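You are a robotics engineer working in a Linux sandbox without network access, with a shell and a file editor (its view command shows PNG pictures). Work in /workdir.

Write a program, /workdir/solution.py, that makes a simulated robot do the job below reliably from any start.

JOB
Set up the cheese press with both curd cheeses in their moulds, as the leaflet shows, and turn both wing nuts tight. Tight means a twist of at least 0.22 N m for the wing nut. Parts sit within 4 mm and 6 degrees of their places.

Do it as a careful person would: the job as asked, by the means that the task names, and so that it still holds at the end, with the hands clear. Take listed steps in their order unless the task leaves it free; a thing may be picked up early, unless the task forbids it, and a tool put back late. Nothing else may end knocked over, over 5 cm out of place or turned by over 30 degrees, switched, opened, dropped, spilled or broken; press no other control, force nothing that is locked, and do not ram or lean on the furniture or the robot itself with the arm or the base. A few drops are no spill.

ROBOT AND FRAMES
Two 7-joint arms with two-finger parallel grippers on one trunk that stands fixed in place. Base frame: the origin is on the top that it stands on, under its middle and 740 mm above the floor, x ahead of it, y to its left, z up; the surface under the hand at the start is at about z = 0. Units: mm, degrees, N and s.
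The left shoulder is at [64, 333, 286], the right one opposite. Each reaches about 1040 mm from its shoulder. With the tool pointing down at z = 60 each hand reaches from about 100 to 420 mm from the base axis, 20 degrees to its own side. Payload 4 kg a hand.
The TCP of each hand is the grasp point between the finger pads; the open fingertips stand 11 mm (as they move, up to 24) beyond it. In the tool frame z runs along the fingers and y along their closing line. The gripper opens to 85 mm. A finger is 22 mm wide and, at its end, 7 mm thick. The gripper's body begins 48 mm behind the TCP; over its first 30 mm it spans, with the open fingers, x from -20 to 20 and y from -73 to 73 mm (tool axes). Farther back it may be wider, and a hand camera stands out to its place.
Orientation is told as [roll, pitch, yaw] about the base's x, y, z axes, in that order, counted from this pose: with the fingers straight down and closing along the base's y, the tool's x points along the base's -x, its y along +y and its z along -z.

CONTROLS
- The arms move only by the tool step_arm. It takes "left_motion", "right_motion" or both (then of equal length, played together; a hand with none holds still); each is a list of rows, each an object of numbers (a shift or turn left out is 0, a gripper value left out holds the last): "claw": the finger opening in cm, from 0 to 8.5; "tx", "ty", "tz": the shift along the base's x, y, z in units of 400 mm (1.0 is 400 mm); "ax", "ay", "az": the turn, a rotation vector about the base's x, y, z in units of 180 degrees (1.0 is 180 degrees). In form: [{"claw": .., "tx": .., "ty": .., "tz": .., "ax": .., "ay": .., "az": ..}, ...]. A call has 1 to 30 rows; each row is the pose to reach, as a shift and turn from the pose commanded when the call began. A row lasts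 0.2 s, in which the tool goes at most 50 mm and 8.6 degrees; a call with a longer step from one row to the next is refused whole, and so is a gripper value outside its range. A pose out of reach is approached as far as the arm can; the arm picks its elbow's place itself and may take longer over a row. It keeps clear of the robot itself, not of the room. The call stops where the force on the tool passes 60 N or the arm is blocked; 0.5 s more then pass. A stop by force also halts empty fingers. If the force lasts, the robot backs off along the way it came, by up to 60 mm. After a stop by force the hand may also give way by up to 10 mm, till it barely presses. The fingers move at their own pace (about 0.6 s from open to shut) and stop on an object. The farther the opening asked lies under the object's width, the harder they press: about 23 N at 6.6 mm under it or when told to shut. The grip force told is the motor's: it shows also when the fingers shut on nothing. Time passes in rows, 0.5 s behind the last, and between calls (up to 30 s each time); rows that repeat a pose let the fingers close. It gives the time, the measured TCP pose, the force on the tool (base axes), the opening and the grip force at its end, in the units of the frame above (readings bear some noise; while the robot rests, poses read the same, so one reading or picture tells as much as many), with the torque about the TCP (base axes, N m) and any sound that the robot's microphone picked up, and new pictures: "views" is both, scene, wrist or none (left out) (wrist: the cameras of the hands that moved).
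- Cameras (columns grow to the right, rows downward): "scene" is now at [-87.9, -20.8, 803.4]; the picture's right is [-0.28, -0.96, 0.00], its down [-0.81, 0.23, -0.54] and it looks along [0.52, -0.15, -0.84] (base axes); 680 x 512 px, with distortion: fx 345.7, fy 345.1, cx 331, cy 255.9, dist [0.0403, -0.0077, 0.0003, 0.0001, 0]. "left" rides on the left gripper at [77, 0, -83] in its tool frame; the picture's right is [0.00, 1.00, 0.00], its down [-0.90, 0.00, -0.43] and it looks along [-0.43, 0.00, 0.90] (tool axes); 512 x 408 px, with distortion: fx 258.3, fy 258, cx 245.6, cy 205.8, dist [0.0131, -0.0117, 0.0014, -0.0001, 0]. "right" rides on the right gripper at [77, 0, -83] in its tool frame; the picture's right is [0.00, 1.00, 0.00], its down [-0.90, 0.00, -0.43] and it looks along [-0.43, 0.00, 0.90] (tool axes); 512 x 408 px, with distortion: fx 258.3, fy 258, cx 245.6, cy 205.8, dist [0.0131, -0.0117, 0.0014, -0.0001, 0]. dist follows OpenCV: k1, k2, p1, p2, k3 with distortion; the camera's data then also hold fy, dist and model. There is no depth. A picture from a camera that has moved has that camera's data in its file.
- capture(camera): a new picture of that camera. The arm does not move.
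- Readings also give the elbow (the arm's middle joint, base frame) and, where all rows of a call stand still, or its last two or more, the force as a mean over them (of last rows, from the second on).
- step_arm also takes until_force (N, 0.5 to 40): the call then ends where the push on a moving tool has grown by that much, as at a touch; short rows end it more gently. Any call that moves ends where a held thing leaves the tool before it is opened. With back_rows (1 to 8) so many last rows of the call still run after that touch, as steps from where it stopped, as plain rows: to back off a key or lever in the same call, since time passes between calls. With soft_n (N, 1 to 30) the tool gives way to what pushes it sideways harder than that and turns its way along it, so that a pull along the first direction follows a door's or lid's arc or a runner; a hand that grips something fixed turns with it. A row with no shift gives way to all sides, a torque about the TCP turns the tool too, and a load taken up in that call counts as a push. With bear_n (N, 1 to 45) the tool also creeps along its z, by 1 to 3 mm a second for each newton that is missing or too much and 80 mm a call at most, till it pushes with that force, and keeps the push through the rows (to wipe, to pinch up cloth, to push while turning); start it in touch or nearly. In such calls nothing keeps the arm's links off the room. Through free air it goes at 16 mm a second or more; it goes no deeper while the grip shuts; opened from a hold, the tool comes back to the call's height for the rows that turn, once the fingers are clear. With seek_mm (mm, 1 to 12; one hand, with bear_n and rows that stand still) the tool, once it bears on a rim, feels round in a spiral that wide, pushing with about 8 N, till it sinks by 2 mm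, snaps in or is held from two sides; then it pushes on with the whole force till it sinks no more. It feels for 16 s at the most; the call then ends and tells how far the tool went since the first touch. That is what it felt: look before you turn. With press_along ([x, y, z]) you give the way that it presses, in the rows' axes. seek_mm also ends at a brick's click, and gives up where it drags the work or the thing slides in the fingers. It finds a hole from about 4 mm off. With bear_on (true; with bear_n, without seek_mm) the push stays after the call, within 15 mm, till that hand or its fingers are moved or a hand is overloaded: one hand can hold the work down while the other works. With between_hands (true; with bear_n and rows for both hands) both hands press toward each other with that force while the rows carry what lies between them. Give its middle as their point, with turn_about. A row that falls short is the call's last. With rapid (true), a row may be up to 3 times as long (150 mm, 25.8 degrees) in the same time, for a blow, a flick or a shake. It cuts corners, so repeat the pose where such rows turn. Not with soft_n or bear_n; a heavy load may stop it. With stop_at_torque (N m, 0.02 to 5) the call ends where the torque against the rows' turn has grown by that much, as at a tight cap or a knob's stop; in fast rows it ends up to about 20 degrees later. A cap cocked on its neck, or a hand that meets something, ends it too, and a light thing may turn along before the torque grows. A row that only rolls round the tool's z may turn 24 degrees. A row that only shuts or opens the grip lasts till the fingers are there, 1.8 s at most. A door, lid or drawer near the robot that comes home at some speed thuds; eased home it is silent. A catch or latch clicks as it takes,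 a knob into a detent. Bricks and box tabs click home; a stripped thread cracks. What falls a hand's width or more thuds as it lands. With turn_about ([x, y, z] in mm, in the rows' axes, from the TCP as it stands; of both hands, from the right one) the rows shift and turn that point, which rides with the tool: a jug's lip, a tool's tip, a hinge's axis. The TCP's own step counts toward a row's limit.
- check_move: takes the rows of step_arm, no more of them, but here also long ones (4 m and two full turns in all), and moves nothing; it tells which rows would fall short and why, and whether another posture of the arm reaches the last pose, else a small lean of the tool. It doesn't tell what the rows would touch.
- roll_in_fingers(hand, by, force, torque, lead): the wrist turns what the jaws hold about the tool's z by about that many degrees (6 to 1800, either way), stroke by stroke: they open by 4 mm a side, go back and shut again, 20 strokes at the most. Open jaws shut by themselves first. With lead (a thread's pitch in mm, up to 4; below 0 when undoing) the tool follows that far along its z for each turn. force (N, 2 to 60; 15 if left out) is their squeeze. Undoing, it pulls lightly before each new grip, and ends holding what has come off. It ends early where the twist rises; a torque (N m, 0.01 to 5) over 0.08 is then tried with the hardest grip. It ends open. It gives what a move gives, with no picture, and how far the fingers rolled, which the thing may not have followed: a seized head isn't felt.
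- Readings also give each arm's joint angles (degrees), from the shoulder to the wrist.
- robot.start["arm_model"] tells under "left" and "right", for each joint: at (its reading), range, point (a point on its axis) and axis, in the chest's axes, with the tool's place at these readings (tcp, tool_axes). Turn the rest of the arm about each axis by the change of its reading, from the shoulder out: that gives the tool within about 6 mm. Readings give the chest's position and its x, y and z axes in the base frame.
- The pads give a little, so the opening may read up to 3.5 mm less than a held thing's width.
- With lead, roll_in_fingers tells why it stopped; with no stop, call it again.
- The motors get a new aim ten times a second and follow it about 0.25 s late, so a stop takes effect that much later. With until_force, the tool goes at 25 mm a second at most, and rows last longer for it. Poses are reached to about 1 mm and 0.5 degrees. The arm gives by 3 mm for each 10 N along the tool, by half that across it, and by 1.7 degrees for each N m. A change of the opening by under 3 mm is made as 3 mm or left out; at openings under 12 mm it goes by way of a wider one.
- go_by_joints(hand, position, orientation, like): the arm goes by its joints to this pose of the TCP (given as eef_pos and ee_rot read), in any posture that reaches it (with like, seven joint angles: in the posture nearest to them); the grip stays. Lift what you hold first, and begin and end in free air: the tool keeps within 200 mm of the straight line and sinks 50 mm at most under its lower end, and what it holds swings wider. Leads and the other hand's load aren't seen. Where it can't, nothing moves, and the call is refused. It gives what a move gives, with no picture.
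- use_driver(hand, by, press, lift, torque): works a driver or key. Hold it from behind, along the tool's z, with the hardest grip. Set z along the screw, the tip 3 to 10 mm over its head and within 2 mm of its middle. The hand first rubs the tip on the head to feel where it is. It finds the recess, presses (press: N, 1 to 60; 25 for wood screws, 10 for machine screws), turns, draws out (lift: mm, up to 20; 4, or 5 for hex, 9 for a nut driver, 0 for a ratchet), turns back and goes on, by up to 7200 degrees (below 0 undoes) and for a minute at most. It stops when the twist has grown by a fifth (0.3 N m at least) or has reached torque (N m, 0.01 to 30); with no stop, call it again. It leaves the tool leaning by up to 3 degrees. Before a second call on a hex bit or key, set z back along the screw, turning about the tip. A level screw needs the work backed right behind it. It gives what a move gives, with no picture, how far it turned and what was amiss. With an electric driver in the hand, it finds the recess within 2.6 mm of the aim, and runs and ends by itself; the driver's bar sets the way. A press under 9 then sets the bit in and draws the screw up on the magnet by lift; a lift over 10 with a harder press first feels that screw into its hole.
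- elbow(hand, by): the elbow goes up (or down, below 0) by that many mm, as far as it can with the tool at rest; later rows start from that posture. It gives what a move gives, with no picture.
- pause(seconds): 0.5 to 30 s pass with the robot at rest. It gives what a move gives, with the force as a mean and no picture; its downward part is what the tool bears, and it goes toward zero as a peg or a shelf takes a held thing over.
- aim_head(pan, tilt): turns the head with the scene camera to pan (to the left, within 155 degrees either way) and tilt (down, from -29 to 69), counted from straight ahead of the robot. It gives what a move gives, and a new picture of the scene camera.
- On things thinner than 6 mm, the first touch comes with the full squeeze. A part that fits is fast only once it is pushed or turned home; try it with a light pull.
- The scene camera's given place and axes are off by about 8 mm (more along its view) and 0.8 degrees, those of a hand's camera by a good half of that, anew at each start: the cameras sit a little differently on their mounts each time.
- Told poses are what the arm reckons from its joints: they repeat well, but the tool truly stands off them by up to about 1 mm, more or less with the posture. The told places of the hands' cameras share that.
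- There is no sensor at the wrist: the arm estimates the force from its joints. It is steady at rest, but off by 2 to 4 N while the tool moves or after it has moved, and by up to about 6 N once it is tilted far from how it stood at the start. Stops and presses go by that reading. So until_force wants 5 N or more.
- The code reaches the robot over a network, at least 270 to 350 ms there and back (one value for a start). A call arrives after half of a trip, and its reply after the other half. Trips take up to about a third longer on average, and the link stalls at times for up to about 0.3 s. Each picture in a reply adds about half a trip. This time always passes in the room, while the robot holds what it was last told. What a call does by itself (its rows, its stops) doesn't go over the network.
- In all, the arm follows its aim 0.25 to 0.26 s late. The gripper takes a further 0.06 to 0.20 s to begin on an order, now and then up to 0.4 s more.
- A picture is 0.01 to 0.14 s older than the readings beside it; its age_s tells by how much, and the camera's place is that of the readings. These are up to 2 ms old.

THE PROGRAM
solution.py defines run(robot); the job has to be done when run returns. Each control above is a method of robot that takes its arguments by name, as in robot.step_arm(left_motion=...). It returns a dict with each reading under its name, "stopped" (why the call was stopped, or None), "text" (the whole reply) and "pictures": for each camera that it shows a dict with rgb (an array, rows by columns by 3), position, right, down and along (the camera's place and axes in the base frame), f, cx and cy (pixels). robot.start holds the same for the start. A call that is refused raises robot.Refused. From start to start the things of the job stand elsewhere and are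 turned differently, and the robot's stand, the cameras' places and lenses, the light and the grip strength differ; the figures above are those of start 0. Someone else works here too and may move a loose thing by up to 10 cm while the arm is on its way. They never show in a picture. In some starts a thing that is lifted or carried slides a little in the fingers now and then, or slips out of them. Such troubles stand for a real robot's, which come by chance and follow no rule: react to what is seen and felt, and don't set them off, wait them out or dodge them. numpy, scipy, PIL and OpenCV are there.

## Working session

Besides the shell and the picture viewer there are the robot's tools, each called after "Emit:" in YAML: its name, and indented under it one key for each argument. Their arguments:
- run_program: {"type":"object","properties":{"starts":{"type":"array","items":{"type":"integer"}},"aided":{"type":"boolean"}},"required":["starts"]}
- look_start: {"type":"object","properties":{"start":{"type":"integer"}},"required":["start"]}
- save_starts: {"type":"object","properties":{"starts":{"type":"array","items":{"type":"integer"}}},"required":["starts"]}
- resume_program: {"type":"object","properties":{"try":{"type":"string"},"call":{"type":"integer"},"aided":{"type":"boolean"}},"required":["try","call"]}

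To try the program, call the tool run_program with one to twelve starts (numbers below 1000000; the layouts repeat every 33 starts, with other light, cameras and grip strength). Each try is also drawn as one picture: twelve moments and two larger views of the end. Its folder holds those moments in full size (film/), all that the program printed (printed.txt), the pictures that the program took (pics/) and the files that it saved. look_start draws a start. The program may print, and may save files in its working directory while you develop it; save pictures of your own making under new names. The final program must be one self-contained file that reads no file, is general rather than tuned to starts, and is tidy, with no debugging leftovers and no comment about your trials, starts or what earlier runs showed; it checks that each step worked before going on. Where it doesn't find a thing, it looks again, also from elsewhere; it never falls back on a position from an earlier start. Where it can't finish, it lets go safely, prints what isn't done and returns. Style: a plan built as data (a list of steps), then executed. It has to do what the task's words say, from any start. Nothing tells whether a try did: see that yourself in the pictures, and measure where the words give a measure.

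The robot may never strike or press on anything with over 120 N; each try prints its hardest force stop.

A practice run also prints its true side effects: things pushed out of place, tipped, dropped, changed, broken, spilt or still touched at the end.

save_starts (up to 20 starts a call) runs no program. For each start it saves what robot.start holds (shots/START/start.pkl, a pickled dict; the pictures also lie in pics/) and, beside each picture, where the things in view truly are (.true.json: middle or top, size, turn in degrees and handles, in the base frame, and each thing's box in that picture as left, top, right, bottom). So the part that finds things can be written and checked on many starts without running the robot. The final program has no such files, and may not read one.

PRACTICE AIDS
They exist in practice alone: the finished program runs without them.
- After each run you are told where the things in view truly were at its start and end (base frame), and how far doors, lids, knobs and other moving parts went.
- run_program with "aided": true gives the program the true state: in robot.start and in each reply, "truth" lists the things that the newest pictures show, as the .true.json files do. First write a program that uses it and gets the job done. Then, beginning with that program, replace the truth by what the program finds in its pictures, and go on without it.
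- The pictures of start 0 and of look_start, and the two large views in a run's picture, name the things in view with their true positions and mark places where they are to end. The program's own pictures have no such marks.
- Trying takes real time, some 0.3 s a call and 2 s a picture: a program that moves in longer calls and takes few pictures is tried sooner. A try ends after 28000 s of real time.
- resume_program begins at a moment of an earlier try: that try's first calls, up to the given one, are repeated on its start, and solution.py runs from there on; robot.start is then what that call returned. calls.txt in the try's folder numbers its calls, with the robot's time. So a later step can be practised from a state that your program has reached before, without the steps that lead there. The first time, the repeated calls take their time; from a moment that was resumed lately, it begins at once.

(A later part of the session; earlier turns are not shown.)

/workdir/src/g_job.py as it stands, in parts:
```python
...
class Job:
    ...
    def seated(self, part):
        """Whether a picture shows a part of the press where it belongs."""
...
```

```bash
cd /workdir/runs
F='candidate\|picture\|  sight\|STEP meas\|STEP find'
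for s in 11 3; do echo == $s; grep -v "$F" 015_start$s/trace.txt | grep -B9 -A12 -m1 "left the tool" | cut -c1-190; done; grep -h "sight leaflet" 015_*/trace.txt
```

```text
== 11
right_ft_
810   seated wing nut 0.64 0.31 [ 0.77 -0.45  0.   -0.01  0.03  0.12]
812 STEP set the second wing nut in its place call 315
812 FETCH wing nut 1 left 2.36 [472.36 180.18   0.  ] 0.00 (0, 0, 0) False
828   lower None 0.18 [-0.3 -1.8 -2.1]
830   closed 17.90 27.00
832   truly held [ 0.91  0.27 17.66] 1
832   held wing nut [0.6  0.55] [ 0.04  0.42  0.18 -0.18  0.11 -0.04]
836 TEXT 325 heard: thud
836 TROUBLE set the second wing nut in its place the left arm was stopped: stopped (left hand): the held thing left the tool; the commanded pose is now the measured one
840 look at left 80.44 136.15 ['wing nut']
844 look at left 32.15 58.80 ['wing nut']
850 look at left 18.87 36.06 ['wing nut']
856 look at left 10.04 20.67 ['wing nut']
861 look at left 5.89 13.76 ['wing nut']
864 look at left 3.59 10.10 ['wing nut']
869 FETCH wing nut 1 right 5.94 [413.75  87.18  -0.  ] 0.00 (0, 0, 90) True
902 TROUBLE set the second wing nut in its place the wing nut has to be taken another way
909 look at right 49.78 572.00 ['wing nut']
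912 look at right 30.29 451.26 ['wing nut']
916 look at right 26.66 380.13 ['wing nut']
930 FETCH wing nut 1 right 5.62 [415.86  82.34  -0.01] 0.00 (0, 0, 20) False
== 3
221   lower stopped in row 17 (left hand): the force on the tool changed 0.44 [-1.5 -0.6  1.9]
226   seated tray 0.78 0.06 [ 0.29 -0.41  0.87 -0.2  -0.08  0.05]
228 STEP set the first mould in its place call 58
228 FETCH mould -1 left 1.92 [377.54 382.91   0.01] 0.00 (0, 0, 0) False
237   lower None -0.53 [-0.6 -0.3  2.4]
239   closed 59.60 17.60
242   truly held [-0.08 -0.57 32.3 ] 0
242   held mould [0.4  0.53] [-0.11  0.08  4.44  0.14  0.25  0.  ]
245 TEXT 67 heard: thud
245 TROUBLE set the first mould in its place the left arm was stopped: stopped (left hand): the held thing left the tool; the commanded pose is now the measured one
250 FETCH mould -1 left 2.72 [741.35 102.25  -0.01] 15.00 (0, 0, 0) False
261   lower None -0.37 [-0.7 -0.6  0.6]
263   closed 60.00 17.80
265   truly held [-9.78 -0.3  28.56] 0
265   held mould [0.56 0.51] [-0.33  0.27 -0.14 -0.35  0.37 -0.  ]
271   truly held [-10.24  -0.13  28.88] 0
271   held mould [0.57 0.52] [-0.11  0.22  0.12  0.08 -0.03  0.  ]
271   press 0.75 0.61 [ 0.41 -0.04 -0.28  0.   -0.   -0.22]
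275   truly held [-9.64 -0.46 29.13] 0
275   held mould [0.63 0.58] [ 0.19 -0.4  -0.22  0.27  0.03  0.  ]
275   press 0.75 0.57 [-0.16  0.14 -0.15 -0.   -0.    0.1 ]
277   truly held [-10.25  -0.68  29.32] 0
134   sight leaflet 0.94 [-18.23  13.89   0.07] 0.00
128   sight leaflet 0.92 [-3.55  0.48  0.01] 0.00
128   sight leaflet 0.89 [ 6.26 13.75 -0.01] 0.00
128   sight leaflet 0.92 [-13.52  -5.48   0.09] 0.00
129   sight leaflet 0.91 [-0.92  3.33  0.11] 0.00
132   sight leaflet 0.92 [-18.25  -7.5    0.05] 0.00
123   sight leaflet 0.91 [ -9.68 -11.15   0.13] 0.00
135   sight leaflet 0.92 [13.76  1.87  0.04] 0.00
```

```bash
cd /workdir/runs; F='candidate\|picture\|  sight\|STEP meas\|STEP find'
echo == 7; grep -v "$F" 015_start7/trace.txt | grep -B7 -A3 "left the tool" | cut -c1-190; echo == 8;  grep -v "$F" 015_start8/trace.txt | grep -B7 -A38 -m1 "TROUBLE" | cut -c1-190
```

```text
== 7
365   press 0.80 0.36 [-0.12  0.08  0.02 -0.    0.   -0.  ]
370   lower None -0.15 [ 0.7  2.  -0.4]
375   seated cheese 0.87 0.72 [ 0.11 -1.26 -0.61  0.17  0.02 -0.  ]
377 STEP set the second cheese in its place call 124
377 FETCH cheese 1 left 3.44 [205.53  32.54  -0.01] 0.00 (0, 0, 0) False
389   lower None -0.42 [-1.6 -0.6 -0.7]
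390   closed 50.00 5.10
392 TROUBLE set the second cheese in its place the left arm was stopped: stopped in row 7 (left hand): the held thing left the tool; the commanded pose is now the measured one
397 look at left 82.45 143.67 ['board' 'cheese' 'spring']
400 FETCH cheese 1 left 3.45 [205.68  29.9    0.01] 0.00 (0, 0, 0) False
415   lower None -0.25 [-0.8  0.1 -1.3]
--
603 look at right 50.00 572.00 ['spring']
607 FETCH spring 1 left 3.34 [  -7.86 -161.2     0.  ] 0.00 (0, 0, 0) False
632   lower None -0.59 [-0.1  1.3  0.3]
634   closed 19.90 19.70
636   truly held [-0.15 -1.32 21.87] 0
636   held spring [0.63 0.63] [-0.61  0.11 -0.22  0.15 -0.27 -0.  ]
641 TEXT 254 heard: thud
641 TROUBLE set the second spring in its place the left arm was stopped: stopped (left hand): the held thing left the tool; the commanded pose is now the measured one
645 look at left 66.58 125.62 ['spring']
649 look at left 23.61 44.27 ['spring']
654 look at left 14.00 27.00 ['spring']
== 8
445   closed 27.60 29.50
448   truly held [ 0.43 -0.12 26.23] 0
448   held follower [0.42 0.44] [-1.35  0.48  3.93 -0.43  3.19 -0.01]
453   truly held [ 0.25  0.45 31.42] 3
453   held follower [0.4  0.45] [-0.03  0.07  5.4  -0.38  0.18  0.  ]
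453   press 0.78 0.62 [-0.23 -0.11  0.02  0.    0.   -0.24]
456   held follower [0.04 0.13] [14.35  0.19  8.55 -0.1   7.29 -0.01]
456 TROUBLE set the first follower in its place the follower is not in the fingers as it should be
457 TROUBLE set the first follower in its place the left arm was stopped: stopped in row 1 (left hand): the held thing left the tool; the commanded pose is now the measured one
462 FETCH follower -1 left 2.02 [533.7  193.14  -0.05] 0.00 (0, 0, 0) False
472   lower None -0.12 [-0.2  0.2 -0.8]
475   closed 27.60 28.80
477   truly held [ 1.15 -0.27 26.04] 0
477   held follower [0.43 0.46] [-0.81  0.27  3.73 -0.24  3.24 -0.01]
482   truly held [ 1.1   0.14 25.96] 3
482   held follower [0.56 0.51] [ 0.66 -0.01 -0.44 -0.11  2.57  0.  ]
482   press 0.80 0.61 [ 0.15 -0.32 -0.01  0.    0.    0.01]
485   truly held [ 0.32  0.42 25.49] 6
485   held follower [0.49 0.45] [ 0.35 -0.08  0.02 -0.14  0.98  0.  ]
485   press 0.77 0.67 [ 0.08  0.3   0.23  0.   -0.   -0.03]
488   truly held [ 2.86 -2.97 62.93] 127
488   truly held [ 1.08  0.01 21.84] 7
488   held follower [0.51 0.46] [-0.7   0.16 -2.24 -0.13  0.34  0.  ]
488   press 0.76 0.65 [-0.28 -0.2  -0.07 -0.   -0.    0.05]
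490   truly held [ 1.61 -1.2  61.73] 129
490   truly held [ 0.69 -0.1  21.45] 8
490   held follower [0.5  0.47] [ 0.16 -0.01 -0.3  -0.09  0.78  0.  ]
490   press 0.78 0.68 [ 0.33  0.04  0.11  0.   -0.01 -0.01]
492   lower stopped in row 4 (left hand): the force on the tool changed  61.36 [0.9 0.2 0.1]
511   felt 45.86 [ 2.48 -6.48 45.86 -0.93  0.01  0.23] time: 511.0
left_eef_pos: [393.0, -105.0, 128.6]
left_ee_rot: [-0.4, -8.8, -109.6]
left_ft_force: [-2.4, -0.4, 5.4]
left_mean force: [0.35, 1.31, 6.01]
left_moment: [-0.03, 0.17, -0.01]
left_width: 27.6
left_grasp_force: 28.5
left_joint angles: [47.2, 39.3, -1.2, 85.1, -9.1, 52.1, -113.1]
left_elbow: [245.1, 137.9, 611.9]
right_eef_pos: [85.8, -605.3, 367.7]
right_ee_rot: [-0.1, 0.0, 76.4]
right_f
517   truly held [ 1.03  0.48 21.28] 8
517   held follower [0.54 0.5 ] [ 0.33 -0.03 -1.35 -0.13 -0.7   0.  ]
517   seek press 0.61 [-0.24  0.1  -0.14  0.    0.   -0.03]
517 TROUBLE set the first follower in its place the follower jams 46 mm over its seat
```

```bash
cd /workdir; wc -l src/*.py; cat src/a_geometry.py src/b_parts.py
```

```text
  208 src/a_geometry.py
  215 src/b_parts.py
  323 src/c_vision.py
  146 src/d_arm.py
  251 src/e_motion.py
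  162 src/f_scene.py
  603 src/g_job.py
   50 src/h_plan.py
 1958 total
"""Set up a cheese press as its leaflet shows and turn both wing nuts tight.

Every part is found in the pictures, measured again from close by before it is
gripped, measured in the fingers, set into its place under force guard and
checked there.  Lengths are in mm, angles in degrees, poses are 4 x 4 matrices.
"""
from dataclasses import dataclass, replace
from functools import cached_property, lru_cache
from itertools import product
from operator import itemgetter

import cv2
import numpy as np
from scipy import ndimage
from scipy.optimize import least_squares
from scipy.sparse.csgraph import dijkstra
from scipy.spatial.transform import Rotation

first = itemgetter(0)


class Trouble(Exception):
    """Something did not go as planned."""


# ------------------------------------------------------------------ poses

def shift(x=0.0, y=0.0, z=0.0):
    pose = np.eye(4)
    pose[:3, 3] = x, y, z
    return pose


def turn(x=0.0, y=0.0, z=0.0):
    """The turn by a rotation vector."""
    pose = np.eye(4)
    pose[:3, :3] = Rotation.from_rotvec([x, y, z], degrees=True).as_matrix()
    return pose


def flat(x, y, yaw=0.0, z=0.0):
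    return shift(x, y, z) @ turn(z=yaw)


def inverse(pose):
    return np.linalg.inv(pose)


def carry(pose, points):
    return points @ pose[:3, :3].T + pose[:3, 3]


def nudged(pose, change):
    """The pose shifted and turned about its own origin, along the outer axes."""
    result = turn(*change[3:]) @ pose
    result[:3, 3] = pose[:3, 3] + change[:3]
    return result


def difference(start, end):
    """The change that nudges one pose into another."""
    spin = Rotation.from_matrix(end[:3, :3] @ start[:3, :3].T).as_rotvec(degrees=True)
    return np.r_[end[:3, 3] - start[:3, 3], spin]


def length(vectors):
    return np.sqrt(np.sum(np.square(vectors), axis=-1))


def unit(vectors):
    return vectors / np.maximum(length(vectors), 1e-9)[..., None]


def yaw_of(pose):
    return np.degrees(np.arctan2(pose[1, 0], pose[0, 0]))


def lean_of(pose):
    """The angle between the pose's z axis and the vertical, either way up."""
    return np.degrees(np.arccos(min(1.0, abs(pose[2, 2]))))


def apart(one, another):
    """The level distance of two poses."""
    return length(one[:2, 3] - another[:2, 3])


@dataclass
class Area:
    """A rectangle on the table."""
    frame: np.ndarray
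    xs: tuple
    ys: tuple

    def grid(self, step):
        xs, ys = np.meshgrid(np.arange(*self.xs, step), np.arange(*self.ys, step))
        return carry(self.frame, np.c_[xs.ravel(), ys.ravel(), np.zeros(xs.size)])


# ------------------------------------------------------------------ solids

class Solid:
    """A block, or a cylinder along z that may have a bore, centred on `place`."""

    def __init__(self, half, place, is_round=False, bore=0.0):
        self.half, self.place = np.array(half, float), place
        self.is_round, self.bore = is_round, bore
        self.girth = np.linalg.norm(self.half)

    @cached_property
    def back(self):
        return inverse(self.place)

    def moved(self, pose):
        return Solid(self.half, pose @ self.place, self.is_round, self.bore)

    def distance(self, points):
        """Signed distance of points from the surface."""
        local = np.abs(carry(self.back, points))
        if self.is_round:
            radial = np.hypot(local[..., 0], local[..., 1])
            side = radial - self.half[0]
            if self.bore:
                side = np.maximum(side, self.bore - radial)
            beyond = np.stack([side, local[..., 2] - self.half[2]], -1)
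        else:
            beyond = local - self.half
        return length(np.maximum(beyond, 0)) + np.minimum(beyond.max(-1), 0)

    def hides(self, points, eye, skin=0.7):
        """Whether the solid, less a thin skin, stands between the points and the eye."""
        start = carry(self.back, points)
        way = carry(self.back, eye) - start
        way = np.where(np.abs(way) < 1e-9, 1e-9, way)
        half = np.maximum(self.half - skin, 0.05)
        near, far = (-half - start) / way, (half - start) / way
        enter = np.maximum(np.minimum(near, far).max(-1), 0)
        leave = np.minimum(np.maximum(near, far).min(-1), 1)
        if not self.is_round:
            return enter < leave

        def within(radius):
            square = np.sum(way[:, :2] ** 2, -1)
            middle = -np.sum(start[:, :2] * way[:, :2], -1) / square
            spread = middle ** 2 - (np.sum(start[:, :2] ** 2, -1) - radius ** 2) / square
            spread = np.sqrt(np.maximum(spread, 0))
            return middle - spread, middle + spread

        front, rear = within(half[0])
        enter, leave = np.maximum(enter, front), np.minimum(leave, rear)
        if not self.bore:
            return enter < leave
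        front, rear = within(self.bore + skin)
        return (enter < leave) & ((enter < front) | (rear < leave))

    def skin(self, spacing):
        """Points spread over the surface."""
        def steps(half):
            return np.linspace(-half, half, int(np.ceil(2 * half / spacing)) + 1)

        if self.is_round:
            radius = self.half[0]
            angles = np.linspace(0, 2 * np.pi, max(8, int(6.3 * radius / spacing)), endpoint=False)
            local = np.array([(radius * np.cos(a), radius * np.sin(a), z)
                              for a in angles for z in steps(self.half[2])])
        else:
            local = np.array(list(product(*map(steps, self.half))))
            local = local[(np.abs(local) > self.half - 1e-6).any(1)]
        return carry(self.place, local)


def block(xs, ys, zs, pose=None):
    low, high = np.sort([xs, ys, zs]).T
    place = shift(*(low + high) / 2)
    return Solid((high - low) / 2, place if pose is None else pose @ place)


def slab(long, wide, z0, z1):
    return block((-long / 2, long / 2), (-wide / 2, wide / 2), (z0, z1))


def disc(radius, z0, z1, x=0.0, y=0.0, bore=0.0):
    return Solid((radius, radius, (z1 - z0) / 2), shift(x, y, (z0 + z1) / 2), True, bore)


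def along(start, end):
    """The pose midway between two points whose z axis runs through both."""
    start, end = np.asarray(start, float), np.asarray(end, float)
    place = shift(*(start + end) / 2)
    place[:3, :3] = Rotation.align_vectors([end - start], [[0, 0, 1]])[0].as_matrix()
    return place


def rod(start, end, radius):
    return Solid((radius, radius, length(np.subtract(end, start)) / 2), along(start, end), True)


def clearance(points, radii, solids, enough=40.0):
    """For each set of spheres (sets, spheres, 3), its least distance from the solids."""
    least = np.full(len(points), float(enough))
    radii = np.broadcast_to(radii, points.shape[1:2])
    low, high = points.min(0) - radii[:, None], points.max(0) + radii[:, None]
    for solid in solids:
        centre, reach = solid.place[:3, 3], np.abs(solid.place[:3, :3]) @ solid.half + enough
        near = ((low < centre + reach) & (high > centre - reach)).all(1)
        if near.any():
            least = np.minimum(least, (solid.distance(points[:, near]) - radii[near]).min(1))
    return least


# ------------------------------------------------------------------ the parts

SLAB_TOP, POST_TOP, POST_SPAN, RING_SPAN = 22.0, 161.0, 102.0, 40.0
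SIDES = (-1, 1)
PINS = [(a * x, b * y) for x, y in ((87.6, 25), (55, 49.6)) for a in SIDES for b in SIDES]
LEAFLET_FACE = shift(0, -96, 4) @ turn(x=60)

SOLIDS = {
    "base": [slab(270, 140, 0, SLAB_TOP)]
    + [disc(4, SLAB_TOP, POST_TOP, s * POST_SPAN) for s in SIDES]
    + [disc(3.6, SLAB_TOP, 32, x, y) for x, y in PINS],
    "tray": [slab(164, 88, 0, 3)]
    + [block((-78, 78), (s * 41.3, s * 44), (0, 18)) for s in SIDES]
    + [block((s * 79.3, s * 82), (-40, 40), (0, 18)) for s in SIDES]
    + [disc(34, 3, 8.6, s * RING_SPAN, bore=31.3) for s in SIDES],
    "mould": [disc(30, 0, 48, bore=27.8), disc(29, 0, 4)],
    "cheese": [disc(25.2, 1, 31.5), disc(23.2, 0, 34)],
    "follower": [disc(25.8, 0, 10.8), disc(14, 10, 28)],
    "wooden bar": [slab(244, 34, 0, 16)],
    "spring": [disc(10, 0, 24, bore=7.5)],
    "red bar": [slab(244, 28, 0, 12)],
    "wing nut": [disc(8.7, 0, 11, bore=4)]
    + [block((s * x0, s * x1), (-2.3, 2.3), zs) for s in SIDES for x0, x1, zs in ((8, 16, (4, 13)), (16, 22, (8, 17)))],
    "board": [slab(170, 80, 0, 10)],
    "leaflet": [block((-210, 210), (0, 302), (-8, 0), LEAFLET_FACE), block((-210, 210), (-80, 97), (0, 8))],
}


def strokes(*corners, spacing=3.0):
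    """A line through the corners, cut into short pieces."""
    pieces = []
    for start, end in zip(corners, corners[1:]):
        points = np.linspace(start, end, int(np.ceil(length(np.subtract(end, start)) / spacing)) + 1)
        pieces.append(np.stack([points[:-1], points[1:]], 1))
    return np.vstack(pieces)


def ring(radius, z, x=0.0, y=0.0):
    count = max(14, int(2.1 * radius))
    angles = np.linspace(0, 2 * np.pi, count + 1)
    points = np.c_[np.cos(angles), np.sin(angles), 0 * angles] * radius / np.cos(np.pi / count) + (x, y, z)
    return np.stack([points[:-1], points[1:]], 1)


def border(long, wide, z, corner=2.0):
    """The four sides of a level rectangle, without its corners."""
    x, y = long / 2, wide / 2
    return np.vstack([strokes((corner - x, s * y, z), (x - corner, s * y, z), spacing=4) for s in SIDES]
                     + [strokes((s * x, corner - y, z), (s * x, y - corner, z)) for s in SIDES])


WING = np.array([(9, 0, 11.4), (18.2, 0, 17.4), (22.8, 0, 14.9)])
EDGES = {
    "base": [border(269.2, 139, 22.2), border(270, 140, 0)] + [ring(3.05, 160.6, s * POST_SPAN) for s in SIDES],
    "tray": [border(163.2, 87.2, 17.7, 8), border(158.6, 82.6, 17.7, 8), border(164, 87, 0, 8)]
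    + [ring(radius, 8.6, s * RING_SPAN) for s in SIDES for radius in (34, 31.3)],
    "mould": [ring(30, 48), ring(27.8, 48), ring(29.7, 0), ring(27.8, 4)],
    "cheese": [ring(23.15, 33.8), ring(24.7, 0)],
    "follower": [ring(25.4, 0), ring(25.75, 10.7), ring(13.85, 28.2)],
    "wooden bar": [border(244, 34, 15.7), border(244, 34, 0)] + [ring(4.85, 15.7, s * POST_SPAN) for s in SIDES],
    "spring": [ring(9.75, 24), ring(7.6, 24)],
    "red bar": [border(244, 28, 11.6), border(244, 28.4, 0)] + [ring(4.85, 11.6, s * POST_SPAN) for s in SIDES],
    "wing nut": [ring(8.6, 10.8), ring(3.95, 10.8), ring(8.6, 0)]
    + [strokes(*WING * (s, 1, 1) + (0, 2.25 * t, 0)) for s in SIDES for t in SIDES],
    "board": [border(170, 80, 10), border(170, 80, 0)],
    "leaflet": [carry(LEAFLET_FACE @ shift(y=150), border(420, 300, 0))[::2]],
}
FLANKS = {
    "base": [(3.9, 24, 158, s * POST_SPAN, 0) for s in SIDES] + [(3.6, 23, 28, x, y) for x, y in PINS],
    "mould": [(30.1, 0, 48, 0, 0)],
    "cheese": [(25.5, 3, 31, 0, 0)],
    "follower": [(25.8, 0, 10, 0, 0), (13.9, 11, 27, 0, 0)],
    "spring": [(9.8, 0, 23, 0, 0)],
    "wing nut": [(8.6, 0, 10, 0, 0)],
}


def edges_of(kind, eye):
    """The sharp edges of a part, and the flanks of its cylinders as seen from the eye."""
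    edges = list(EDGES[kind])
    for radius, z0, z1, x, y in FLANKS.get(kind, ()):
        distance = np.hypot(eye[0] - x, eye[1] - y)
        if distance > radius:
            for angle in np.arctan2(eye[1] - y, eye[0] - x) + np.arccos(radius / distance) * np.array(SIDES):
                foot = np.array([x + radius * np.cos(angle), y + radius * np.sin(angle), 0])
                edges.append(strokes(foot + (0, 0, z0), foot + (0, 0, z1)))
    return np.vstack(edges)


ANY_TURN, HALF_TURNS = tuple(range(0, 360, 15)), (0, 180)
ROUND, BARS = ("mould", "cheese", "follower", "spring"), ("wooden bar", "red bar")


@dataclass(frozen=True)
class Looks:
    """How a kind of thing is picked out in a picture."""
    count: int
    colour: tuple       # brightness, redness and yellowness against the table; None: grey and rich in edges
    face: tuple         # length, width and height of the face that shows it; no length: a disc
    hint: float = 0.25  # the least likeness of that face over its surroundings
    match: float = 0.45  # the least agreement of its outline with the picture


LOOKS = {
    "leaflet": Looks(1, (1.45, 0.0, 0.01), (420, 300, 0), 0.2, 0.45),
    "base": Looks(1, (1.55, 0.0, 0.0), (270, 140, 22), 0.25, 0.5),
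    "board": Looks(1, (0.56, 0.33, 0.2), (170, 80, 10), 0.25, 0.43),
    "tray": Looks(1, (0.72, -0.35, -0.56), (164, 88, 10)),
    "wooden bar": Looks(1, (1.15, 0.24, 0.3), (244, 34, 14), 0.25, 0.58),
    "red bar": Looks(1, (0.8, 1.1, 0.02), (244, 28, 10), 0.25, 0.55),
    "cheese": Looks(2, (1.7, 0.04, 0.24), (0, 50, 34), 0.25, 0.38),
    "follower": Looks(2, (1.1, 0.24, 0.3), (0, 52, 14)),
    "mould": Looks(2, None, (0, 66, 40), 0.13, 0.5),
    "wing nut": Looks(2, (0.67, 0.22, 0.46), (0, 20, 9), 0.25, 0.32),
    "spring": Looks(2, None, (0, 22, 15), 0.28, 0.3),
}
SEARCH_ORDER = (("leaflet",), ("base",), ("board", "tray", "wooden bar", "red bar"), ("cheese", "follower"),
                ("mould", "wing nut"), ("spring",))


@dataclass(frozen=True)
class Grip:
    """A way for the fingers to take a kind of part."""
    width: float                # of the part between the pads
    asked: float                # the opening asked for; the smaller, the harder the squeeze
    tips: float                 # height of the fingertips over the part's foot
    spot: tuple = (0, 0, 0)     # where on the part they close, and how they are turned
    toll: float = 0.0           # how much less it is liked than the best one
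    firm: bool = True           # whether it will do for setting the part into the press


BAR_SPOTS = (((-15, 0, 0), 0), ((-60, 0, 0), 3), ((55, 0, 0), 3))
GRIPS = {
    "tray": [Grip(2.7, 0, 6, (0, s * 42.6, 0)) for s in SIDES]
    + [Grip(2.7, 0, 6, (s * 80.6, 0, 90), 3, False) for s in SIDES],
    "mould": [Grip(60, 55.5, 33)],
    "cheese": [Grip(51, 48.3, 21)],
    "follower": [Grip(28, 20, 16)],
    "wooden bar": [Grip(34, 20, 3, *spot) for spot in BAR_SPOTS],
    "spring": [Grip(20, 14.5, 10)],
    "red bar": [Grip(28, 14, 2.5, *spot) for spot in BAR_SPOTS],
    "wing nut": [Grip(17.4, 0, 2.5, (0, 0, yaw), abs(yaw) / 12) for yaw in (0, 20, -20)]
    + [Grip(45, 30, 7, (0, 0, 90 + yaw), 1 + abs(yaw) / 12, False) for yaw in (0, 15, -15)],
}


@dataclass(eq=False)
class Thing:
    kind: str
    pose: np.ndarray
    range: float = np.inf   # from how far it was last measured
    sure: bool = True       # whether a picture has shown it beyond doubt

    @property
    def solids(self):
        return [solid.moved(self.pose) for solid in SOLIDS[self.kind]]

    @property
    def skin(self):
        return carry(self.pose, part_skin(self.kind))

    def overlaps(self, another):
        """Whether both cannot lie there; a cheese may lie on the board."""
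        if {self.kind, another.kind} == {"board", "cheese"}:
            return False
        return any(footprint(one.kind).moved(one.pose).distance(two.skin).min() < -5
                   for one, two in ((self, another), (another, self))) or length(centre_of(self) - centre_of(another)) < 12


def solids_of(things):
    return [solid for thing in things for solid in thing.solids]


@lru_cache(maxsize=None)
def part_skin(kind):
    return np.vstack([solid.skin(11) for solid in SOLIDS[kind]])


def height_of(kind):
    return part_skin(kind)[:, 2].max()


@lru_cache(maxsize=None)
def footprint(kind):
    """An upright solid that stands where a thing covers the table."""
    long, wide = 2 * np.abs(part_skin(kind)[:, :2]).max(0)
    return disc(long / 2, -10, 60) if kind in ROUND else slab(long, wide, -10, 60)


def centre_of(thing):
    return carry(thing.pose, np.array([0, 0, height_of(thing.kind) / 2]))


def resting(kind, place, tilt=0.0):
    """The pose of a part that is tilted about its middle and rests on a level pose."""
    pose = turn(y=tilt) @ shift(z=-height_of(kind) / 2)
    return place @ shift(z=-carry(pose, part_skin(kind))[:, 2].min()) @ pose


def unsupported(thing, others):
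    """Whether a cheese is posed otherwise than it would lie there: on the table, on the board, or on its edge."""
    if thing.kind != "cheese":
        return False
    gap = min((footprint("board").moved(near.pose).distance(centre_of(thing)) for near in others if near.kind == "board"),
              default=np.inf)
    if lean_of(thing.pose) > 5:
        return not -3 < gap < 28
    return gap > 4 if thing.pose[2, 3] > 5 else gap < 20


def trusted(things):
    """Those that count when another thing is measured."""
    return [thing for thing in things if thing.sure or thing.kind == "board"]
```

```bash
cd /workdir; cat src/c_vision.py
```

```text
# ------------------------------------------------------------------ measuring in pictures

class View:
    """A picture, the place of its camera, and the solids of the robot that may screen things."""

    def __init__(self, picture, mount=np.eye(4), screens=()):
        self.told = shift(*picture["position"])
        self.told[:3, :3] = Rotation.from_matrix(
            np.transpose([picture["right"], picture["down"], picture["along"]])).as_matrix()
        self.pose, self.screens = self.told @ mount, list(screens)
        self.focal, self.centre = np.array([picture["f"], picture["fy"]]), np.array([picture["cx"], picture["cy"]])
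        self.distortion = np.array(picture["dist"], float)
        self.rgb = cv2.GaussianBlur(np.asarray(picture["rgb"], np.float32), (0, 0), 0.6)

    @property
    def eye(self):
        return self.pose[:3, 3]

    def project(self, points, pose=None):
        """Pixels of points; those far outside the picture go to a place where nothing is sampled."""
        local = carry(inverse(self.pose) if pose is None else pose, points)
        x, y = np.moveaxis(local[..., :2] / np.maximum(local[..., 2:], 1e-3), -1, 0)
        k1, k2, p1, p2, k3 = self.distortion
        square = x * x + y * y
        swell = 1 + square * (k1 + square * (k2 + square * k3))
        pixels = np.stack([x * swell + 2 * p1 * x * y + p2 * (square + 2 * x * x),
                           y * swell + 2 * p2 * x * y + p1 * (square + 2 * y * y)], -1)
        return np.where(square[..., None] < 2.8, pixels * self.focal + self.centre, -99.0)

    def frames(self, pixels, margin=3):
        return ((pixels > margin) & (pixels < np.array(self.rgb.shape[1::-1]) - 1 - margin)).all(-1)

    def shows(self, points, solids=()):
        """Whether the points lie in the picture with nothing known in front of them."""
        return self.frames(self.project(points)) & ~self.hidden(points, [*self.screens, *solids])

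    def hidden(self, points, solids):
        hidden = np.zeros(len(points), bool)
        if solids and len(points):
            middle = points.mean(0)
            centres = np.array([solid.place[:3, 3] for solid in solids])
            way = np.linspace(self.eye, middle, 30)
            slack = length(centres[:, None] - way).min(1) - length(points - middle).max() - length(way[1] - way[0])
            for solid, spare in zip(solids, slack):
                if spare < solid.girth:
                    hidden |= solid.hides(points, self.eye)
        return hidden

    @staticmethod
    def sample(image, pixels):
        spots = pixels.reshape(-1, 2).astype(np.float32)
        sheet = np.resize(spots, (len(spots) // 1024 + 1, 1024, 2))
        values = cv2.remap(image, sheet, None, cv2.INTER_LINEAR).reshape(-1, *image.shape[2:])
        return values[:len(spots)].reshape(*pixels.shape[:-1], *image.shape[2:])

    @cached_property
    def faint(self):
        """For each pixel, the slope below which an edge is lost in the grain."""
        grey = self.rgb.mean(2)
        grain = np.median(np.abs(cv2.Sobel(self.rgb, -1, 1, 0) / 8))
        return 0.6 + 2.2 * grain + 0.012 * cv2.blur(grey, (7, 7))

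    @cached_property
    def ridges(self):
        """The direction of the edges as a doubled angle, of length one where they are clear."""
        across, down = (cv2.Sobel(self.rgb, -1, *order) / 8 for order in ((1, 0), (0, 1)))
        xx, yy, xy = (cv2.GaussianBlur(part.mean(2), (0, 0), 0.6) for part in (across ** 2, down ** 2, across * down))
        return np.dstack([xx - yy, 2 * xy]) / (xx + yy + (1.5 * self.faint) ** 2)[..., None]

    def clear_of(self, solids):
        """For each pixel, whether it is well clear of these solids and of the robot."""
        rows, columns = self.rgb.shape[:2]
        pixels = np.mgrid[2:rows:4, 2:columns:4][::-1].transpose(1, 2, 0)
        rays = np.c_[((pixels - self.centre) / self.focal).reshape(-1, 2), np.ones(pixels[..., 0].size)]
        rays /= 1 + self.distortion[0] * np.sum(rays[:, :2] ** 2, 1)[:, None] * (1, 1, 0)
        hidden = self.hidden(carry(self.pose, 1500 * rays), self.screens + solids).reshape(pixels.shape[:2])
        return cv2.resize(ndimage.binary_dilation(hidden, iterations=2).astype(np.float32), (columns, rows)) < 0.5

    def balance(self, ground, solids=()):
        """Take colours against that of the table, which most of the given points show."""
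        shown = ground[self.shows(ground, solids)]
        table = np.median(self.sample(self.rgb, self.project(shown)) if len(shown) > 20 else self.rgb.reshape(-1, 3), 0)
        red, green, blue = np.moveaxis((self.rgb + 2) / (table + 2), -1, 0)
        mean = (red + green + blue) / 3
        self.hues = np.dstack([np.log(mean), (red - green) / mean, (green - blue) / mean])

    def likeness(self, kind):
        """For each pixel, from 0 to 1, how much it looks like that kind of thing."""
        colour = LOOKS[kind].colour
        if colour is None:
            grey = length(cv2.GaussianBlur(self.hues[..., 1:], (0, 0), 2)) < 0.15
            return cv2.GaussianBlur(length(self.ridges) ** 2 * grey, (0, 0), 1.5)
        leeway = 0.055 + 0.22 * length(np.array(colour[1:]))
        spread = np.array([0.4 if leeway > 0.08 else 0.3, leeway, leeway])
        return np.exp(-0.5 * length((self.hues - (np.log(colour[0]), *colour[1:])) / spread) ** 2)


class Outline:
    """The edges of a thing that a view should show."""

    def __init__(self, view, thing, others=()):
        self.view, self.thing = view, thing
        strokes = edges_of(thing.kind, carry(inverse(thing.pose), view.eye))
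        middles = carry(thing.pose, strokes.mean(1))
        facing = ~view.hidden(middles, thing.solids)
        self.strokes = strokes[facing & view.shows(middles, solids_of(others))]
        self.points = self.strokes.mean(1)
        self.share = len(self.points) / max(facing.sum(), 1)

    def trace(self, poses):
        """Pixels, normals and lengths of the strokes, with the thing at these poses."""
        ends = self.view.project(np.einsum("...ij,nkj->...nki", poses[..., :3, :3], self.strokes)
                                 + poses[..., None, None, :3, 3])
        run = ends[..., 1, :] - ends[..., 0, :]
        return ends.mean(-2), unit(run[..., ::-1] * [1, -1]), np.minimum(length(run), 4.0)

    def match(self, poses):
        """How well the picture's edges follow the outline at each pose, up to 1."""
        pixels, normals, lengths = self.trace(poses)
        x, y = np.moveaxis(normals, -1, 0)
        agreement = np.sum(self.view.sample(self.view.ridges, pixels) * np.stack([x * x - y * y, 2 * x * y], -1), -1)
        return np.sum(agreement * lengths, -1) / (lengths.sum(-1) + 10)

    def snap(self, pose, reach):
        """For each stroke the likeliest edge within reach: its pixel, the normal and a weight."""
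        pixels, normals, lengths = self.trace(pose)
        offsets = np.arange(-reach - 1.0, reach + 1.01, 0.5)
        tangents = normals[:, ::-1] * [1, -1]
        spots = pixels[:, None] + offsets[:, None] * normals[:, None]
        profile = np.mean([self.view.sample(self.view.rgb, spots + side * tangents[:, None]) for side in (-1, 0, 1)], 0)
        slope = length(profile[:, 2:] - profile[:, :-2]) / np.sqrt(3)
        before, middle, after = slope[:, :-2], slope[:, 1:-1], slope[:, 2:]
        clear = middle ** 2 / (middle ** 2 + (1.5 * self.view.sample(self.view.faint, pixels)[:, None] + 1e-3) ** 2)
        merit = np.where((middle >= before) & (middle > after), clear * middle ** 0.3, 0)
        best = np.argmax(merit * np.exp(-(offsets[2:-2] / reach) ** 2 * 1.5), 1)
        pick = np.arange(len(best)), best
        bend = np.minimum(before[pick] + after[pick] - 2 * middle[pick], -1e-6)
        found = offsets[2:-2][best] + np.clip(0.25 * (before[pick] - after[pick]) / bend, -0.25, 0.25)
        return pixels + found[:, None] * normals, normals, (merit[pick] > 0) * clear[pick] * np.sqrt(lengths / 4)


def adjust(outlines, place, spread, reaches=(3.0, 2.0, 1.5)):
    """The change, expected within `spread`, that lays outlines on the edges of their pictures.

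    `place(change)` gives for each outline the poses of its camera and of its thing.
    """
    spread = np.array(spread, float)
    change = np.zeros(len(spread))

    def misses(change):
        return np.concatenate([
            np.sum((outline.view.project(outline.points, inverse(camera) @ pose) - pixels) * normals, 1)
            for outline, (camera, pose), (pixels, normals, _) in zip(outlines, place(change), edges)])

    for reach in reaches:
        edges = [outline.snap(outline.view.pose @ inverse(camera) @ pose, reach)
                 for outline, (camera, pose) in zip(outlines, place(change))]
        trust = np.concatenate([weights for _, _, weights in edges]) ** 2
        miss = misses(change)
        rates = np.transpose([(misses(change + 0.01 * step) - miss) / 0.01 for step in np.eye(len(spread))])
        step = np.zeros(len(spread))
        for _ in range(8):
            weights = trust / (1 + ((miss + rates @ step) / (0.25 * reach)) ** 2) ** 2
            step = -np.linalg.solve(rates.T * weights @ rates + np.diag(0.5 / spread ** 2),
                                    rates.T * weights @ miss + 0.5 * change / spread ** 2)
        change = change + step
    return change


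def spread_out(pose, reach, step, turns=(0,)):
    """Poses on a level grid round the given one."""
    steps = np.arange(-(reach // step), reach // step + 0.5) * step
    poses = np.array([nudged(pose, np.array([0, 0, 0, 0, 0, angle])) for angle in turns])
    poses = np.repeat(poses[:, None], len(steps) ** 2, 1)
    poses[..., :2, 3] += np.array(list(product(steps, steps)))
    return poses.reshape(-1, 4, 4)


def refine(view, things, others, spread, frame=None, reaches=(3.0, 2.0, 1.5)):
    """The common move that lays things on their edges; its spread is told in the axes of `frame`."""
    frame = things[0].pose if frame is None else frame
    outlines = [Outline(view, thing, [near for near in (*things, *others) if near is not thing]) for thing in things]

    def move(change):
        return frame @ nudged(np.eye(4), change) @ inverse(frame)

    def place(change):
        return [(view.pose, move(change) @ thing.pose) for thing in things]

    return move(adjust(outlines, place, spread, reaches))


def fit(view, kind, guesses, others, reach, twist=3.0):
    """How well a thing's outline can follow the picture near one of the guesses, and its pose then."""
    def spun(pose):
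        return kind not in ROUND or lean_of(pose) > 45

    def best_near(guess):
        turns = np.linspace(-twist, twist, 5) if spun(guess) else [0]
        return best_of(guess, spread_out(guess, reach, max(reach / 9, 1), turns))

    def best_of(guess, poses):
        matches = Outline(view, Thing(kind, guess), others).match(poses)
        pose = poses[matches.argmax()]
        return matches.max() - 0.17 * unsupported(Thing(kind, pose), others), pose

    def polished(pose):
        spread = (3, 3, 1.5, 4, 4, 0.01) if 5 < lean_of(pose) < 45 else (3, 3, 0.3, 0.01, 0.01, 3 if spun(pose) else 0.01)
        return refine(view, [Thing(kind, pose)], others, spread, shift(*pose[:3, 3])) @ pose

    poses = [polished(pose) for _, pose in sorted(map(best_near, guesses), key=first, reverse=True)[:3]]
    if kind in BARS:
        poses.append(polished(best_of(poses[0], poses[0] @ [shift(x) for x in np.arange(-100, 101, 1.25)])[1]))
    pose = max((best_of(pose, pose[None]) for pose in poses), key=first)[1]
    return Outline(view, Thing(kind, pose), others).match(pose), pose


def attitudes(thing, eye):
    """The poses that a thing may have which looks from the eye to be about where it is."""
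    poses = [np.eye(4)]
    if thing.kind == "wing nut":
        poses += [turn(z=yaw) for yaw in range(30, 180, 30)]
    if thing.kind == "cheese":
        poses += [shift(z=height_of("board"))] + [resting("cheese", turn(z=yaw), 17) for yaw in range(0, 360, 30)]
    sight_line, yaw = centre_of(thing) - eye, 0 if thing.kind in ROUND else yaw_of(thing.pose)
    return [flat(*(eye + sight_line * (height - eye[2]) / sight_line[2])[:2], yaw) @ pose
            for pose in poses for height in [centre_of(Thing(thing.kind, pose))[2]]]


def probes(kind):
    """Points that lie on the face of a thing, and points that lie round it."""
    long, wide, height = LOOKS[kind].face
    margin = 5 + wide / 20
    if not long:
        return [ring(radius, height)[:, 0][::max(1, int(radius / 9))] for radius in (0.33 * wide, 0.5 * wide + 12)]
    frame = LEAFLET_FACE @ shift(y=wide / 2) if kind == "leaflet" else shift(z=height)
    rims = [border(long + grow, wide + grow, 0)[:, 0] for grow in (-2 * margin, 2 * margin)]
    return [carry(frame, rim[::len(rim) // 24]) for rim in rims]


def spot(view, kind, area, clear):
    """The places at which the clear part of a picture suggests such a thing, with how strongly it does."""
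    long, wide, height = LOOKS[kind].face
    places = area.grid(2.5 + np.sqrt(max(long, wide) * wide) / 18)
    places = places[view.frames(view.project(places + (0, 0, height)))]
    if not len(places):
        return []
    sheet = np.dstack([view.likeness(kind) * clear, clear]).astype(np.float32)
    turns, rims = np.arange(-180, 1, 6) if long else [0], probes(kind)
    means = np.array([[view.sample(sheet, view.project(places[:, None] + carry(turn(z=yaw), rim))).mean(1)
                       for rim in rims] for yaw in turns])
    likeness, share = means[..., 0] / (means[..., 1] + 0.05), means[..., 1]
    scores = (likeness[:, 0] - likeness[:, 1]) * (share[:, 0] > 0.45) * (share[:, 1] > 0.3)
    if kind == "leaflet":
        scores *= [unit(view.eye - places)[:, :2] @ turn(z=yaw)[:2, 1] < -0.35 for yaw in turns]
    best, spots = scores.max(0), []
    while best.max() > LOOKS[kind].hint and len(spots) < 6:
        index = best.argmax()
        spots.append((best[index], flat(*places[index, :2], turns[scores[:, index].argmax()])))
        best[length(places - places[index]) < 15 + 0.15 * max(long, 4 * wide)] = 0
    return spots


def judged(view, kind, pose, match):
    """A thing as a picture shows it; from afar, a strip of floor can pass for the board."""
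    distance = length(pose[:3, 3] - view.eye)
    return Thing(kind, pose, distance, match > LOOKS[kind].match + 0.13 and (kind != "board" or distance < 300))


def find(view, kinds, known, area):
    """The things of these kinds that a picture shows in an area, besides the known ones; the plain ones first."""
    found = []
    for group in ([kind for kind in group if kind in kinds] for group in SEARCH_ORDER):
        others = trusted(known + found)
        cover = solids_of(thing for thing in others if thing.sure and (thing.kind != "board" or "wooden bar" in group))
        clear, fits = view.clear_of(cover) if group else None, []
        for kind in group:
            for _, place in spot(view, kind, area, clear):
                reach, twist = 9 + LOOKS[kind].face[1] / 12, 12 if kind == "wing nut" else 5
                match, pose = fit(view, kind, attitudes(Thing(kind, place), view.eye), others, reach, twist)
                fits.append((match, judged(view, kind, pose, match)))
        for match, thing in sorted(fits, key=first, reverse=True):
            share = Outline(view, thing, others).share
            trace("    candidate", thing.kind, thing.pose[:3, 3], match, share)
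            rivals = [near for near in known + found if (near.sure or near in found) and thing.overlaps(near)]
            if (match > LOOKS[thing.kind].match and share > (0.5 if thing.kind == "leaflet" else 0.7)
                    and not any(near.sure or not thing.sure for near in rivals)):
                found = [near for near in found if near not in rivals] + [thing]
    return found


def is_printed(view, leaflet):
    """Whether what was taken for the leaflet is full of drawings, which a corner of the table is not."""
    points = carry(leaflet.pose, Area(LEAFLET_FACE, (-190, 191), (20, 290)).grid(20))
    return length(view.sample(view.ridges, view.project(points[view.shows(points)]))).mean() > 0.25


def find_mount(views, seen):
    """How a camera sits off its told place, from the poses of the base as several views gave them.

    Returns that, the base's true pose, and how well each view then shows it.
    """
    start = flat(*seen[-1][:2, 3], yaw_of(seen[-1]))
    marks = np.array(list(product((-100, 100), (-50, 50), (20, 100))), float)

    def place(change):
        mount, base = nudged(np.eye(4), change[:6]), nudged(start, np.r_[change[6:8], 0, 0, 0, change[8]])
        return [(view.told @ mount, base) for view in views]

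    def misses(change):
        return np.concatenate([(carry(inverse(camera) @ base, marks) - carry(inverse(view.pose) @ pose, marks)).ravel()
                               for (camera, base), view, pose in zip(place(change), views, seen)] + [0.1 * change[:6]])

    change = least_squares(misses, np.zeros(9), loss="soft_l1").x
    for _ in range(3):
        for view, (camera, base) in zip(views, place(change)):
            view.pose = camera
        outlines = [Outline(view, Thing("base", base)) for view in views]
        change = change + adjust(outlines, lambda more: place(change + more), (5, 5, 5, 1, 1, 0.1, 5, 5, 2))
    base = place(change)[0][1]
    return nudged(np.eye(4), change[:6]), base, [outline.match(base) for outline in outlines]
```

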